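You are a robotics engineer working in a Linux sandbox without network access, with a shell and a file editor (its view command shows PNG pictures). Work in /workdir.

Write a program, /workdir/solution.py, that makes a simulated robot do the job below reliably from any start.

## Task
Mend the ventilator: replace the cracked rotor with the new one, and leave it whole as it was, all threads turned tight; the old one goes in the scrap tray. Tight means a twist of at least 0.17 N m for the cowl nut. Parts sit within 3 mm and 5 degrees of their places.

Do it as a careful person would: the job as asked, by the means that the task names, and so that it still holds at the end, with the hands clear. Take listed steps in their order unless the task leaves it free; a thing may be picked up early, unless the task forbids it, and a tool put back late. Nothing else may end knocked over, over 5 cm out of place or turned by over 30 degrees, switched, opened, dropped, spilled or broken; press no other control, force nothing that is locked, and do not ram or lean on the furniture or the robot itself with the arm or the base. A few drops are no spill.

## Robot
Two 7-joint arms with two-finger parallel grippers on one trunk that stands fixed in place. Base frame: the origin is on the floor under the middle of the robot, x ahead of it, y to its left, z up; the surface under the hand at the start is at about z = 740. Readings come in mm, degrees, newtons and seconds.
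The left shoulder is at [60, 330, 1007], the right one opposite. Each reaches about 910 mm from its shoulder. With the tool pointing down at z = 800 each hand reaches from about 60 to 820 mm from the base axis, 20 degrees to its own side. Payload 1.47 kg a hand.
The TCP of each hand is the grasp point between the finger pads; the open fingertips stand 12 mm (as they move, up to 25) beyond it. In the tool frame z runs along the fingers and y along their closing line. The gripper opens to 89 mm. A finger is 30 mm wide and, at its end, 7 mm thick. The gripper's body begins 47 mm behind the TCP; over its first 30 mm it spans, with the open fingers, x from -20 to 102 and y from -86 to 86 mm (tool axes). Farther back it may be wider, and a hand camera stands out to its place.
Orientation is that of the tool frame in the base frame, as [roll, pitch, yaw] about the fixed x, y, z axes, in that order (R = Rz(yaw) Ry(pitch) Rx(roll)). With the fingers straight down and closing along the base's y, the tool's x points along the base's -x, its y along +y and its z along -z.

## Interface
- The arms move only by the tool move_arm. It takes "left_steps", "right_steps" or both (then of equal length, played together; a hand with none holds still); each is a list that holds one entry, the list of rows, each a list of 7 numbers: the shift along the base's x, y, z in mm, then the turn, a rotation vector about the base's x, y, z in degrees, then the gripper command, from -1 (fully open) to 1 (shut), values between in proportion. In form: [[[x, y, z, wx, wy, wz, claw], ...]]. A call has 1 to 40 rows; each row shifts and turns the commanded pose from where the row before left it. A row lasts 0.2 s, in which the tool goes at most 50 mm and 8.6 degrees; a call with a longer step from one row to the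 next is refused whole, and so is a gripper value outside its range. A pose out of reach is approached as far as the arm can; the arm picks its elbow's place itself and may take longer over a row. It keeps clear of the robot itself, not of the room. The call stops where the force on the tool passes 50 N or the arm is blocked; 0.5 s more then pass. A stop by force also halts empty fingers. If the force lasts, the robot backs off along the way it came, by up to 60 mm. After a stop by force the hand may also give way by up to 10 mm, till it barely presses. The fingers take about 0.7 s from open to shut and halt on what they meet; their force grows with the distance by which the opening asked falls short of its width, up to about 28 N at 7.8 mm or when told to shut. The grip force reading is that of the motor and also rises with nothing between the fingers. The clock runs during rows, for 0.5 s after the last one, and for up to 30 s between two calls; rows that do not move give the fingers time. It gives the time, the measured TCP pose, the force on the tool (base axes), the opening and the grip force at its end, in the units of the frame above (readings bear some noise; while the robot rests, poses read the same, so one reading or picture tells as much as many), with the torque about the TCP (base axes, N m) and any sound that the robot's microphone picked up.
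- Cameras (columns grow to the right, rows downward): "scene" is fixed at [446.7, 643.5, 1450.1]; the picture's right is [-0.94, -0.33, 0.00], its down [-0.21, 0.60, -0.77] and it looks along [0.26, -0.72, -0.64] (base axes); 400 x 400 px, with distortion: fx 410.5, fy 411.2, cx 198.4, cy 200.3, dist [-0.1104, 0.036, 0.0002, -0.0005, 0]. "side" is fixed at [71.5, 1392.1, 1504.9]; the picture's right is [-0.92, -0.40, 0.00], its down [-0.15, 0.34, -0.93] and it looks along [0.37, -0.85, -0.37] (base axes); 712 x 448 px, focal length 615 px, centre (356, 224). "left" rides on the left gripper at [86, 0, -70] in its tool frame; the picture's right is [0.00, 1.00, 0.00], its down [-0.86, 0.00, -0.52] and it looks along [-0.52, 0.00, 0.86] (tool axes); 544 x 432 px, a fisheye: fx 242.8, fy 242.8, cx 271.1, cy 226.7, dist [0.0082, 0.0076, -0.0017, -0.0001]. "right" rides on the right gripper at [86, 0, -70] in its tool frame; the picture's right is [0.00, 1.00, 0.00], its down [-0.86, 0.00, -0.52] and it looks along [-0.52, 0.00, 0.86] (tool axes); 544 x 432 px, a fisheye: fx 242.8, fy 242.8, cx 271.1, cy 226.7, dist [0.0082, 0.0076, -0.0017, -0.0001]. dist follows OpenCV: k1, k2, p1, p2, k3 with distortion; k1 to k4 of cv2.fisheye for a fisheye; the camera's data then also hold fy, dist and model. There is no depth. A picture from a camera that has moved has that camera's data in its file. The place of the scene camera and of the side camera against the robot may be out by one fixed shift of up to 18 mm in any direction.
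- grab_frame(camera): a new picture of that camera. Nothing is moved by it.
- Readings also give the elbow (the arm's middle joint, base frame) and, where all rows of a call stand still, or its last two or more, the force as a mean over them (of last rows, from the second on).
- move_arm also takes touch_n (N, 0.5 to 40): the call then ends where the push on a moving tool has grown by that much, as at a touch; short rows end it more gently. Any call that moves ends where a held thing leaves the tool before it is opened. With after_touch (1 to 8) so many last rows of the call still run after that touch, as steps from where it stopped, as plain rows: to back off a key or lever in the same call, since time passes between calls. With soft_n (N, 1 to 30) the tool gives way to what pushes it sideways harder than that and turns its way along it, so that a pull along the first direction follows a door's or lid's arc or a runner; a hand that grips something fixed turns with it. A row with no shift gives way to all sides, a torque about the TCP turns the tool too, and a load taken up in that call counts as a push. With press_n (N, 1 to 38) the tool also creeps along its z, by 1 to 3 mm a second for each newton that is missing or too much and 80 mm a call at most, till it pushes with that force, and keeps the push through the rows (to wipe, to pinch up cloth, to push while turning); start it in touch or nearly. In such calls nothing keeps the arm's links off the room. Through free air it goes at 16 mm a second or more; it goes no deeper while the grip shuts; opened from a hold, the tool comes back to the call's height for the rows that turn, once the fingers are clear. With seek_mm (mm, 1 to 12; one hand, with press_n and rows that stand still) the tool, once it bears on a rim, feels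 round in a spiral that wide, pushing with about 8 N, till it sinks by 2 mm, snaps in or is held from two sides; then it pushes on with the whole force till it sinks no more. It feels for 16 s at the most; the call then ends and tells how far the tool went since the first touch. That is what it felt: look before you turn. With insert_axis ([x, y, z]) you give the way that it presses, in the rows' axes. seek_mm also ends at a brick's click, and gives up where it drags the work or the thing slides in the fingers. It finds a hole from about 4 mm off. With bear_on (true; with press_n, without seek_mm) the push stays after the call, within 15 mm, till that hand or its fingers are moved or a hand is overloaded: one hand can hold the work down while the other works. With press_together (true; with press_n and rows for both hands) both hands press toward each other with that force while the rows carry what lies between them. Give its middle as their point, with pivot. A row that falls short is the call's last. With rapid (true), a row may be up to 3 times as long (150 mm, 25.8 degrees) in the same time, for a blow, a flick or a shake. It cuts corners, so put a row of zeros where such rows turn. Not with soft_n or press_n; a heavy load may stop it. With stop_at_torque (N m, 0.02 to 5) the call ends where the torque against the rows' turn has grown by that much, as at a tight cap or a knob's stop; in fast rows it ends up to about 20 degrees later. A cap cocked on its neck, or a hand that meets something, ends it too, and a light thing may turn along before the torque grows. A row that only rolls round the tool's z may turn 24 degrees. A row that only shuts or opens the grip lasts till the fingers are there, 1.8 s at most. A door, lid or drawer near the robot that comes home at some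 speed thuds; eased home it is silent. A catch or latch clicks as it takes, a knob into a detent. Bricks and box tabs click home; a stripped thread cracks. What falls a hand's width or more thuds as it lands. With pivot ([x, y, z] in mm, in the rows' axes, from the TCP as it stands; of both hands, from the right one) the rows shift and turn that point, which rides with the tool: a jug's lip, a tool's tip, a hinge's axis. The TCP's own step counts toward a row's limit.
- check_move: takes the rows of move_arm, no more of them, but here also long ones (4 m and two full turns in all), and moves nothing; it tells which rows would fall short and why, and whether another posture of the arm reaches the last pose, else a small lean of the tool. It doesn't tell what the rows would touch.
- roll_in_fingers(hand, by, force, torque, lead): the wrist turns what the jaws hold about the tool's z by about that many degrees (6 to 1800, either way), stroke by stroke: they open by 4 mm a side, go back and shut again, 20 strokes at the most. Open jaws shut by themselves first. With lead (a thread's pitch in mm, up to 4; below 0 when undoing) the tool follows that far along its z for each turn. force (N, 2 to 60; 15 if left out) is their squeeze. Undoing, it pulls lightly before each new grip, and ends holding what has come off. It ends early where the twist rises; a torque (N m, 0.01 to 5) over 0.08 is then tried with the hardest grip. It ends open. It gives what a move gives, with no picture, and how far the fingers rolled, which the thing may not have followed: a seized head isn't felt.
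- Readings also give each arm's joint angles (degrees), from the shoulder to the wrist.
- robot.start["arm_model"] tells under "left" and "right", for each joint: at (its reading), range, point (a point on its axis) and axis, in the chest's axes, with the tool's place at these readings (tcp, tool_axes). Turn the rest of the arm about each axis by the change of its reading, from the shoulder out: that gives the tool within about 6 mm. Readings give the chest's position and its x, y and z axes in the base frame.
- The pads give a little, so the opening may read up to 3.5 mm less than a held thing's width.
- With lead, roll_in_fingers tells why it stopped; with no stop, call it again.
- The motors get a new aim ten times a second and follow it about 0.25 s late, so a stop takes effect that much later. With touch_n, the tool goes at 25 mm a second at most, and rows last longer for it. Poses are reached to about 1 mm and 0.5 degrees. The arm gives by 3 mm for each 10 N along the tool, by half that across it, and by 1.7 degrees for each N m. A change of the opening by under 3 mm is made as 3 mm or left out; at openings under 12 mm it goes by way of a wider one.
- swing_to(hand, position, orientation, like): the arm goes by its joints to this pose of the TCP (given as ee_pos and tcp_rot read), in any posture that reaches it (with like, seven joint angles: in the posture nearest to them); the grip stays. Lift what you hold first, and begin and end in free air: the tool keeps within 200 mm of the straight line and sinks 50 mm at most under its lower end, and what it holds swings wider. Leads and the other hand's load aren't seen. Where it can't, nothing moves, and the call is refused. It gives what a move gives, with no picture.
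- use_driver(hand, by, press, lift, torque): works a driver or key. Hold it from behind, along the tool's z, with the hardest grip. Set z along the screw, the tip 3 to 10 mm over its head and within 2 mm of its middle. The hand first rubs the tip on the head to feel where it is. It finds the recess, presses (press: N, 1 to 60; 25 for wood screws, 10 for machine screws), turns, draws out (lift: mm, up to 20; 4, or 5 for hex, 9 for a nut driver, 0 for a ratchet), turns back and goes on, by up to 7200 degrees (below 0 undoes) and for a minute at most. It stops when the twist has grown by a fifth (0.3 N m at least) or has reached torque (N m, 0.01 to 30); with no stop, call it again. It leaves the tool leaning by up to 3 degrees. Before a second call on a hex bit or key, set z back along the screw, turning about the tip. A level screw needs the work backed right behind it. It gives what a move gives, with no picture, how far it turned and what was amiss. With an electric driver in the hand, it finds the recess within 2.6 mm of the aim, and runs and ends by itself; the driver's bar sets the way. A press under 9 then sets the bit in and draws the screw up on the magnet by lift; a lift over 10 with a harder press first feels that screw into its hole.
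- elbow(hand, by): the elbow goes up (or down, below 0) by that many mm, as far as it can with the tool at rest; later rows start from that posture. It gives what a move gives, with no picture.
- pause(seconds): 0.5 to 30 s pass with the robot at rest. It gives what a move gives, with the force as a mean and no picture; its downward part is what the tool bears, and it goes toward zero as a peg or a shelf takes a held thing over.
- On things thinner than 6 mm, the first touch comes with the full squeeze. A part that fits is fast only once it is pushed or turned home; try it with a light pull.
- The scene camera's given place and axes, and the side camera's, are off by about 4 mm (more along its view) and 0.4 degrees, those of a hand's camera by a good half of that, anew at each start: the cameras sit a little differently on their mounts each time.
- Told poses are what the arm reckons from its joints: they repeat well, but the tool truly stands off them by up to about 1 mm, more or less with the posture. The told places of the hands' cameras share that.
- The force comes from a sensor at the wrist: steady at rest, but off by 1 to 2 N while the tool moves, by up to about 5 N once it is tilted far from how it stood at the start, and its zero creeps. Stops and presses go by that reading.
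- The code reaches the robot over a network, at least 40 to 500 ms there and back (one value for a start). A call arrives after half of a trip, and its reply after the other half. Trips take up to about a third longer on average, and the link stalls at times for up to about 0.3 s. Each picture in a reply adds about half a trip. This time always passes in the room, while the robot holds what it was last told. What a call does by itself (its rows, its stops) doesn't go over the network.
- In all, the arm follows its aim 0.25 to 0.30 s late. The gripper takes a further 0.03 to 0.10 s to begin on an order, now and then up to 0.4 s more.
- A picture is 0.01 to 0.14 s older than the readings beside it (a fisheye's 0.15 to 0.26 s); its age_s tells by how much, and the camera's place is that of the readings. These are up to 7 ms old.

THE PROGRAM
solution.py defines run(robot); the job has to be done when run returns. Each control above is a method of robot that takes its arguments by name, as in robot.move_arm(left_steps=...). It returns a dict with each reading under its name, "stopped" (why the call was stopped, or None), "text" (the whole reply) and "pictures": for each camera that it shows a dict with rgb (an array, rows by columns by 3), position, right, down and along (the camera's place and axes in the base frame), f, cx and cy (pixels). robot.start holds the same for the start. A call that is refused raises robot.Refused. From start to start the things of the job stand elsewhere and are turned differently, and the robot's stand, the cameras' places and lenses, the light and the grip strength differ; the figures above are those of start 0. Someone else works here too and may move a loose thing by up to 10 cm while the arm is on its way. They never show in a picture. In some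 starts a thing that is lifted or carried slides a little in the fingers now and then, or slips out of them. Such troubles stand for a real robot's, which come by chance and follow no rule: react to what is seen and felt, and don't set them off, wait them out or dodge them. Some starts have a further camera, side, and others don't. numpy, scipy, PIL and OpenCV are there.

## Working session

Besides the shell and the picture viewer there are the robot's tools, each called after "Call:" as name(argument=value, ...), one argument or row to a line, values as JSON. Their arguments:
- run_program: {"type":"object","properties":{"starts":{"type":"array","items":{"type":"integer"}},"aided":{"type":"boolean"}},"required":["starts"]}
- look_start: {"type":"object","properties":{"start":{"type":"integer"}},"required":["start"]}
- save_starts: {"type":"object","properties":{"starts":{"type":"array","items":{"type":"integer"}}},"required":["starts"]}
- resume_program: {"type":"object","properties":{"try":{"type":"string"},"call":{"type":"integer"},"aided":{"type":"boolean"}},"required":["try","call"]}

Start 0 reads:
clock: 0.0
left_ee_pos: [483.2, 209.9, 979.4]
left_tcp_rot: [180.0, 0.0, 179.9]
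left_wrist_force: [0.0, 0.0, 0.0]
left_wrist_torque: [0.01, -0.01, 0.0]
left_gripper_width: 88.8
left_gripper_force: 0.1
left_joint angles: [34.4, -6.4, -17.9, 121.6, -2.2, 64.5, -162.5]
left_elbow: [83.0, 334.0, 1304.0]
right_ee_pos: [495.2, -262.2, 1015.7]
right_tcp_rot: [180.0, 0.1, -180.0]
right_wrist_force: [-0.1, 0.0, 0.1]
right_wrist_torque: [0.0, -0.02, 0.0]
right_gripper_width: 88.8
right_gripper_force: 0.1
right_joint angles: [98.5, -38.2, -70.8, 114.4, -36.2, 82.0, -141.7]
right_elbow: [134.1, -489.0, 1248.0]
chest position: [0.1, 0.1, 1007.0]
chest axes: [[1.0, -0.0002, 0.0], [0.0002, 1.0, 0.0], [0.0, 0.0, 1.0]]
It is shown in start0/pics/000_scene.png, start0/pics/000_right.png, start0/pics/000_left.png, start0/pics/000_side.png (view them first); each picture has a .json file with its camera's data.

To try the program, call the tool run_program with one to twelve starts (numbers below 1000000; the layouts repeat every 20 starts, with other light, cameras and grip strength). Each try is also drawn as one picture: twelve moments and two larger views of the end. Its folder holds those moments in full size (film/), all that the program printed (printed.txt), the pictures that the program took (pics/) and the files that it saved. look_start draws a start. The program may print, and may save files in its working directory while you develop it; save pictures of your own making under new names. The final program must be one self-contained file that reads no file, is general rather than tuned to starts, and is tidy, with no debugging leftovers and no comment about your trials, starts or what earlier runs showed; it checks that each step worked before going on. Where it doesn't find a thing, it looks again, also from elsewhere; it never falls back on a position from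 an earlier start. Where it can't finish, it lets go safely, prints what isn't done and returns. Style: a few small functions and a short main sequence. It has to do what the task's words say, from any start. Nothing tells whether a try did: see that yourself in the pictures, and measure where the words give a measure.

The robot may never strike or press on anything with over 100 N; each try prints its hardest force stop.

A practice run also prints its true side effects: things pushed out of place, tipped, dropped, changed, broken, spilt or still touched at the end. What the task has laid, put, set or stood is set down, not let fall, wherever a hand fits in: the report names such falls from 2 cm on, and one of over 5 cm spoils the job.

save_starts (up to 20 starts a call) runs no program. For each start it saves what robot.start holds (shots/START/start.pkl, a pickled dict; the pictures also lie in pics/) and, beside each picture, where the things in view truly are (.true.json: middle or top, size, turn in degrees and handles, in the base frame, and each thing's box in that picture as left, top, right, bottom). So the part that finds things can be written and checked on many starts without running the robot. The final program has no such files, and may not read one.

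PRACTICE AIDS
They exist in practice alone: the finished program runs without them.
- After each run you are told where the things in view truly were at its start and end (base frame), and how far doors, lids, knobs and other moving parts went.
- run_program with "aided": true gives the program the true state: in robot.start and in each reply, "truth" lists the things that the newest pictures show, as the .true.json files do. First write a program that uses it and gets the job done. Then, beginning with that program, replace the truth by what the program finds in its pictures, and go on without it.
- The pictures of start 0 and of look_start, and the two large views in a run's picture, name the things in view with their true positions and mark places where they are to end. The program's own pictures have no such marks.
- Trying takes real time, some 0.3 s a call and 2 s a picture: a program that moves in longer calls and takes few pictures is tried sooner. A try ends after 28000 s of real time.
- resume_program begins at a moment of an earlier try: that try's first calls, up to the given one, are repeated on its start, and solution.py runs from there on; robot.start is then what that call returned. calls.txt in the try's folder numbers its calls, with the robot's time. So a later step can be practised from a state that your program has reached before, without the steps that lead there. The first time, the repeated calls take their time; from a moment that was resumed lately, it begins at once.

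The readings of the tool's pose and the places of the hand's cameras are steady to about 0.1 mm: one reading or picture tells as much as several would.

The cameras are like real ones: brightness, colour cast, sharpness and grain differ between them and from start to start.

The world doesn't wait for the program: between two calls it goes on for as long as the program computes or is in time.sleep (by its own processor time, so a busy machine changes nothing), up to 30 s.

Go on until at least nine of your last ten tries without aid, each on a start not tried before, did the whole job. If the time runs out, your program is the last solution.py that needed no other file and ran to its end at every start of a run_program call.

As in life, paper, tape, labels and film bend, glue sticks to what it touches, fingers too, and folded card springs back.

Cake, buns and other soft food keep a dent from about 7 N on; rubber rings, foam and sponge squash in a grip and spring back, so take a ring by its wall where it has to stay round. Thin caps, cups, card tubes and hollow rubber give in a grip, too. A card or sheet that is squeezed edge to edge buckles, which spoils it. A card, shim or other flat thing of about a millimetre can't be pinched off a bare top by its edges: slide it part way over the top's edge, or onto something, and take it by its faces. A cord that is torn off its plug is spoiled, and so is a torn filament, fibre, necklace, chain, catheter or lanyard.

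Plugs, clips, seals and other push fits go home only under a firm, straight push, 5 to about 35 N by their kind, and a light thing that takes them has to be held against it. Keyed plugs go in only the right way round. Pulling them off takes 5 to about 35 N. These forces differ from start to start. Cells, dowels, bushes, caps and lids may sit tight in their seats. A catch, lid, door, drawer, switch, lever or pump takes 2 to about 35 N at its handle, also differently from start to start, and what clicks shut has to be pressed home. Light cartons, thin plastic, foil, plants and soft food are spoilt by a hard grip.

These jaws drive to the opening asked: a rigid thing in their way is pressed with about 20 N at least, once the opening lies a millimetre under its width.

```bash
cd /workdir && ls -laR . | head -50 && for f in start0/pics/*.json; do echo $f; cat $f; echo; done
```

```text
.:
total 16
drwxr-xr-x  4 agent agent 4096 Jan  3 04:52 .
drwxr-xr-x 22 root  root  4096 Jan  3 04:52 ..
drwxr-xr-x  2 agent agent 4096 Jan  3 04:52 pics
drwxr-xr-x  3 agent agent 4096 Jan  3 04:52 start0

./pics:
total 8
drwxr-xr-x 2 agent agent 4096 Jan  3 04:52 .
drwxr-xr-x 4 agent agent 4096 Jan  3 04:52 ..

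./start0:
total 12
drwxr-xr-x 3 agent agent 4096 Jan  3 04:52 .
drwxr-xr-x 4 agent agent 4096 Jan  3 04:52 ..
drwxr-xr-x 2 agent agent 4096 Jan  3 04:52 pics

./start0/pics:
total 1400
drwxr-xr-x 2 agent agent   4096 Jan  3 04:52 .
drwxr-xr-x 3 agent agent   4096 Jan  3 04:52 ..
-rw-r--r-- 1 agent agent    262 Jan  1  1970 000_left.json
-rw-r--r-- 1 agent agent 361301 Jan  1  1970 000_left.png
-rw-r--r-- 1 agent agent    269 Jan  1  1970 000_right.json
-rw-r--r-- 1 agent agent 271167 Jan  1  1970 000_right.png
-rw-r--r-- 1 agent agent    274 Jan  1  1970 000_scene.json
-rw-r--r-- 1 agent agent 275442 Jan  1  1970 000_scene.png
-rw-r--r-- 1 agent agent    196 Jan  1  1970 000_side.json
-rw-r--r-- 1 agent agent 488840 Jan  1  1970 000_side.png
start0/pics/000_left.json
{"position": [398.0, 210.0, 1048.5], "right": [0.0001, 1.0, 0.0], "down": [0.8551, -0.0, 0.5183], "along": [0.5183, -0.0, -0.8552], "f": 242.8, "cx": 271.1, "cy": 226.7, "fy": 242.8, "dist": [0.0082, 0.0076, -0.0017, -0.0001], "model": "fisheye", "age_s": 0.232}
start0/pics/000_right.json
{"position": [410.1, -260.9, 1087.3], "right": [-0.0004, 1.0, 0.0001], "down": [0.855, 0.0003, 0.5187], "along": [0.5187, 0.0003, -0.855], "f": 242.8, "cx": 271.1, "cy": 226.7, "fy": 242.8, "dist": [0.0082, 0.0076, -0.0017, -0.0001], "model": "fisheye", "age_s": 0.221}
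start0/pics/000_scene.json
{"position": [446.7, 643.5, 1450.1], "right": [-0.9424, -0.3345, 0.0], "down": [-0.2141, 0.603, -0.7684], "along": [0.2571, -0.7242, -0.6399], "f": 410.5, "cx": 198.4, "cy": 200.3, "fy": 411.2, "dist": [-0.1104, 0.036, 0.0002, -0.0005, 0], "model": "radial", "age_s": 0.051}
start0/pics/000_side.json
{"position": [71.5, 1392.1, 1504.9], "right": [-0.9178, -0.397, 0.0], "down": [-0.1468, 0.3393, -0.9292], "along": [0.3689, -0.8528, -0.3697], "f": 615.4, "cx": 356.0, "cy": 224.0, "age_s": 0.088}
```

View /workdir/start0/pics/000_scene.png

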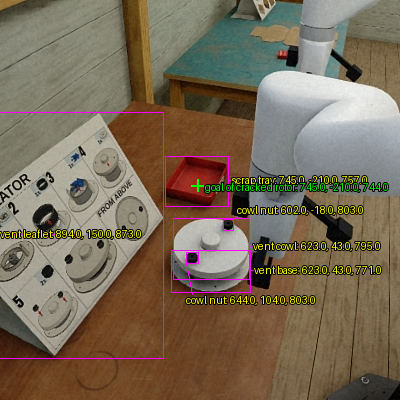

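View /workdir/start0/pics/000_right.png

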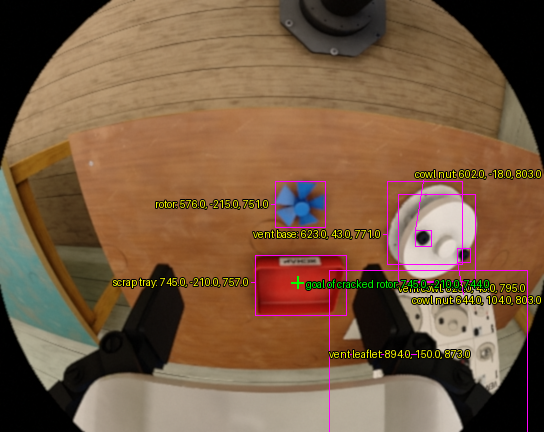

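View /workdir/start0/pics/000_left.png

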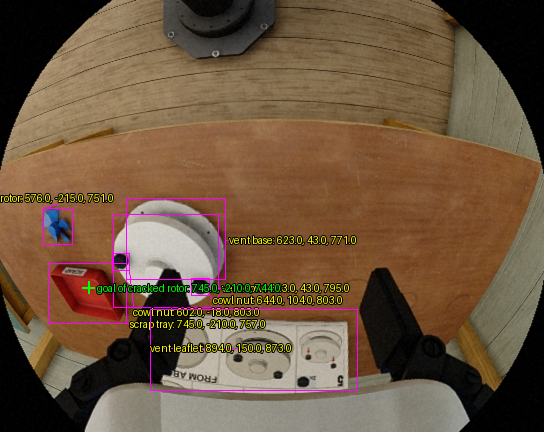

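View /workdir/start0/pics/000_side.png

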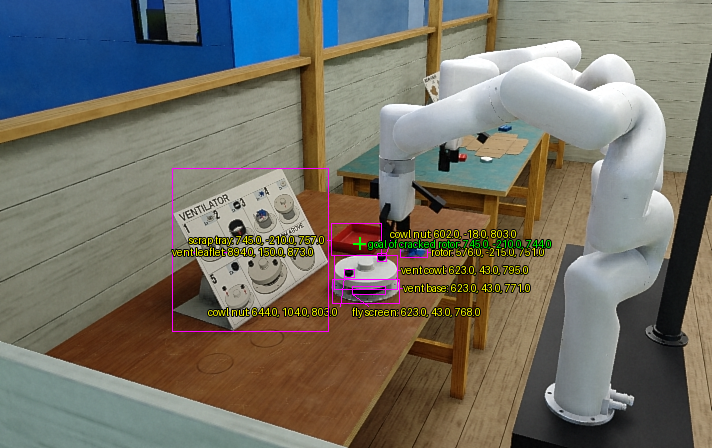

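Call:
save_starts(
  starts=[0,1,2,3,4,5,6,7,8,9,10,11,12,13,14,15,16,17,18,19],
)

```text
shots/0: start.pkl, pics/000_scene.true.json, pics/000_right.true.json, pics/000_left.true.json, pics/000_side.true.json
shots/1: start.pkl, pics/000_scene.true.json, pics/000_right.true.json, pics/000_left.true.json, pics/000_side.true.json
shots/2: start.pkl, pics/000_scene.true.json, pics/000_right.true.json, pics/000_left.true.json, pics/000_side.true.json
shots/3: start.pkl, pics/000_scene.true.json, pics/000_right.true.json, pics/000_left.true.json, pics/000_side.true.json
shots/4: start.pkl, pics/000_scene.true.json, pics/000_right.true.json, pics/000_left.true.json, pics/000_side.true.json
shots/5: start.pkl, pics/000_scene.true.json, pics/000_right.true.json, pics/000_left.true.json, pics/000_side.true.json
shots/6: start.pkl, pics/000_scene.true.json, pics/000_right.true.json, pics/000_left.true.json, pics/000_side.true.json
shots/7: start.pkl, pics/000_scene.true.json, pics/000_right.true.json, pics/000_left.true.json, pics/000_side.true.json
shots/8: start.pkl, pics/000_scene.true.json, pics/000_right.true.json, pics/000_left.true.json, pics/000_side.true.json
shots/9: start.pkl, pics/000_scene.true.json, pics/000_right.true.json, pics/000_left.true.json, pics/000_side.true.json
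shots/10: start.pkl, pics/000_scene.true.json, pics/000_right.true.json, pics/000_left.true.json, pics/000_side.true.json
shots/11: start.pkl, pics/000_scene.true.json, pics/000_right.true.json, pics/000_left.true.json, pics/000_side.true.json
shots/12: start.pkl, pics/000_scene.true.json, pics/000_right.true.json, pics/000_left.true.json, pics/000_side.true.json
shots/13: start.pkl, pics/000_scene.true.json, pics/000_right.true.json, pics/000_left.true.json, pics/000_side.true.json
shots/14: start.pkl, pics/000_scene.true.json, pics/000_right.true.json, pics/000_left.true.json, pics/000_side.true.json
shots/15: start.pkl, pics/000_scene.true.json, pics/000_right.true.json, pics/000_left.true.json, pics/000_side.true.json
shots/16: start.pkl, pics/000_scene.true.json, pics/000_right.true.json, pics/000_left.true.json, pics/000_side.true.json
shots/17: start.pkl, pics/000_scene.true.json, pics/000_right.true.json, pics/000_left.true.json, pics/000_side.true.json
shots/18: start.pkl, pics/000_scene.true.json, pics/000_right.true.json, pics/000_left.true.json, pics/000_side.true.json
shots/19: start.pkl, pics/000_scene.true.json, pics/000_right.true.json, pics/000_left.true.json, pics/000_side.true.json
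```

```bash
cd /workdir && ls shots/0/pics; cat shots/0/pics/000_side.true.json; echo; python3 -c "
import pickle,pprint
d=pickle.load(open('shots/0/start.pkl','rb'))
for k,v in d.items():
    if k=='pictures':
        for c,p in v.items(): print(c,{a:(b if a!='rgb' else b.shape) for a,b in p.items()})
    else: print(k,':',v)
"; nproc; free -g; python3 -V; pip list 2>/dev/null
```

```text
000_left.json
000_left.png
000_left.true.json
000_right.json
000_right.png
000_right.true.json
000_scene.json
000_scene.png
000_scene.true.json
000_side.json
000_side.png
000_side.true.json
{"time_s": 0.0, "things": [{"name": "vent base", "centre": [623.0, 43.0, 771.0], "size": [180.0, 180.0, 63.0], "yaw": -109.0, "tilt": 0, "foot_top_z": [740.0, 803.0], "box": [332, 279, 399, 303]}, {"name": "fly screen", "centre": [623.0, 43.0, 768.0], "size": [107.0, 107.0, 45.0], "yaw": -109.0, "tilt": 0, "foot_top_z": [746.0, 791.0], "box": [352, 286, 385, 294]}, {"name": "vent cowl", "centre": [623.0, 43.0, 795.0], "size": [164.0, 164.0, 38.0], "yaw": -109.0, "tilt": 0, "foot_top_z": [776.0, 814.0], "box": [334, 255, 397, 289]}, {"name": "rotor", "centre": [576.0, -215.0, 751.0], "size": [78.0, 82.0, 23.0], "yaw": 24.0, "tilt": 0, "foot_top_z": [740.0, 763.0], "box": [400, 244, 427, 257]}, {"name": "cowl nut", "centre": [644.0, 104.0, 803.0], "size": [24.0, 24.0, 15.0], "yaw": -109.0, "tilt": 0, "foot_top_z": [796.0, 811.0], "box": [344, 269, 354, 277]}, {"name": "cowl nut", "centre": [602.0, -18.0, 803.0], "size": [24.0, 24.0, 15.0], "yaw": -109.0, "tilt": 0, "foot_top_z": [796.0, 811.0], "box": [377, 253, 386, 261]}, {"name": "scrap", "top": [745.0, -210.0, 744.0], "size": [154.0, 124.0], "yaw": -90.0}, {"name": "scrap tray", "centre": [745.0, -210.0, 757.0], "size": [160.0, 130.0, 35.0], "yaw":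 -90.0, "tilt": 0, "foot_top_z": [740.0, 775.0], "box": [331, 223, 381, 255]}, {"name": "vent leaflet", "centre": [894.0, 150.0, 873.0], "size": [420.0, 193.0, 265.0], "yaw": -96.0, "tilt": 0, "foot_top_z": [740.0, 1005.0], "box": [172, 168, 328, 331]}]}
stopped : None
text : clock: 0.0
left_ee_pos: [483.2, 209.9, 979.4]
left_tcp_rot: [180.0, 0.0, 179.9]
left_wrist_force: [0.0, 0.0, 0.0]
left_wrist_torque: [0.01, -0.01, 0.0]
left_gripper_width: 88.8
left_gripper_force: 0.1
left_joint angles: [34.4, -6.4, -17.9, 121.6, -2.2, 64.5, -162.5]
left_elbow: [83.0, 334.0, 1304.0]
right_ee_pos: [495.2, -262.2, 1015.7]
right_tcp_rot: [180.0, 0.1, -180.0]
right_wrist_force: [-0.1, 0.0, 0.1]
right_wrist_torque: [0.0, -0.02, 0.0]
right_gripper_width: 88.8
right_gripper_force: 0.1
right_joint angles: [98.5, -38.2, -70.8, 114.4, -36.2, 82.0, -141.7]
right_elbow: [134.1, -489.0, 1248.0]
chest position: [0.1, 0.1, 1007.0]
chest axes: [[1.0, -0.0002, 0.0], [0.0002, 1.0, 0.0], [0.0, 0.0, 1.0]]
clock : 0.0
left_ee_pos : [483.2, 209.9, 979.4]
left_tcp_rot : [180.0, 0.0, 179.9]
left_wrist_force : [0.0, 0.0, 0.0]
left_wrist_torque : [0.01, -0.01, 0.0]
left_gripper_width : 88.8
left_gripper_force : 0.1
left_joint angles : [34.4, -6.4, -17.9, 121.6, -2.2, 64.5, -162.5]
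left_elbow : [83.0, 334.0, 1304.0]
right_ee_pos : [495.2, -262.2, 1015.7]
right_tcp_rot : [180.0, 0.1, -180.0]
right_wrist_force : [-0.1, 0.0, 0.1]
right_wrist_torque : [0.0, -0.02, 0.0]
right_gripper_width : 88.8
right_gripper_force : 0.1
right_joint angles : [98.5, -38.2, -70.8, 114.4, -36.2, 82.0, -141.7]
right_elbow : [134.1, -489.0, 1248.0]
chest position : [0.1, 0.1, 1007.0]
chest axes : [[1.0, -0.0002, 0.0], [0.0002, 1.0, 0.0], [0.0, 0.0, 1.0]]
scene {'position': array([ 446.7,  643.5, 1450.1]), 'right': array([-0.9424, -0.3345,  0.    ]), 'down': array([-0.2141,  0.603 , -0.7684]), 'along': array([ 0.2571, -0.7242, -0.6399]), 'f': 410.5, 'cx': 198.4, 'cy': 200.3, 'fy': 411.2, 'dist': array([-0.1104,  0.036 ,  0.0002, -0.0005,  0.    ]), 'model': 'radial', 'age_s': 0.051, 'rgb': (400, 400, 3)}
right {'position': array([ 410.1, -260.9, 1087.3]), 'right': array([-4.e-04,  1.e+00,  1.e-04]), 'down': array([8.550e-01, 3.000e-04, 5.187e-01]), 'along': array([ 5.187e-01,  3.000e-04, -8.550e-01]), 'f': 242.8, 'cx': 271.1, 'cy': 226.7, 'fy': 242.8, 'dist': array([ 0.0082,  0.0076, -0.0017, -0.0001]), 'model': 'fisheye', 'age_s': 0.221, 'rgb': (432, 544, 3)}
left {'position': array([ 398. ,  210. , 1048.5]), 'right': array([1.e-04, 1.e+00, 0.e+00]), 'down': array([ 0.8551, -0.    ,  0.5183]), 'along': array([ 0.5183, -0.    , -0.8552]), 'f': 242.8, 'cx': 271.1, 'cy': 226.7, 'fy': 242.8, 'dist': array([ 0.0082,  0.0076, -0.0017, -0.0001]), 'model': 'fisheye', 'age_s': 0.232, 'rgb': (432, 544, 3)}
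side {'position': array([  71.5, 1392.1, 1504.9]), 'right': array([-0.9178, -0.397 ,  0.    ]), 'down': array([-0.1468,  0.3393, -0.9292]), 'along': array([ 0.3689, -0.8528, -0.3697]), 'f': 615.4, 'cx': 356.0, 'cy': 224.0, 'age_s': 0.088, 'rgb': (448, 712, 3)}
arm_model : {'left': {'at': [34.44, -6.4, -17.89, 121.62, -2.17, 64.45, -162.47], 'range': [[-175.0, 175.0], [-116.0, 118.0], [-175.0, 175.0], [-3.0, 181.0], [-175.0, 175.0], [-95.0, 178.0], [-175.0, 175.0]], 'point': [[60.0, 330.0, 0.0], [60.0, 330.0, 0.0], [33.1, 348.5, 291.2], [83.1, 333.7, 296.7], [410.5, 233.0, 219.2], [410.5, 233.0, 219.2], [483.0, 210.0, 122.2]], 'axis': [[0.0, 0.0, -1.0], [0.5655, 0.8248, 0.0], [0.092, -0.063, -0.9938], [0.2864, 0.9575, -0.0342], [-0.8603, 0.2728, 0.4306], [0.3022, 0.9533, -0.0001], [-0.0007, 0.0003, 1.0]], 'slides': [False, False, False, False, False, False, False], 'tcp': [483.1, 210.0, -27.6], 'tool_axes': [[-1.0, 0.0011, -0.0007], [0.0011, 1.0, -0.0003], [0.0007, -0.0003, -1.0]]}, 'right': {'at': [98.53, -38.25, -70.76, 114.36, -36.22, 82.04, -141.72], 'range': [[-175.0, 175.0], [-116.0, 118.0], [-175.0, 175.0], [-3.0, 181.0], [-175.0, 175.0], [-95.0, 178.0], [-175.0, 175.0]], 'point': [[60.0, -330.0, 0.0], [60.0, -330.0, 0.0], [86.9, -509.4, 230.1], [133.9, -488.6, 240.8], [435.4, -309.2, 255.5], [435.4, -309.2, 255.5], [495.2, -262.1, 158.5]], 'axis': [[0.0, 0.0, 1.0], [-0.989, -0.1482, 0.0], [0.0918, -0.6122, 0.7854], [-0.4358, 0.6845, 0.5845], [0.7778, 0.6131, -0.1381], [-0.6192, 0.7853, -0.001], [0.001, -0.0005, -1.0]], 'slides': [False, False, False, False, False, False, False], 'tcp': [495.3, -262.2, 8.7], 'tool_axes': [[-1.0, 0.0004, -0.001], [0.0004, 1.0, -0.0005], [0.001, -0.0005, -1.0]]}}
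2
               total        used        free      shared  buff/cache   available
Mem:               3           0           3           0           0           3
Swap:              0           0           0
Python 3.13.15
```

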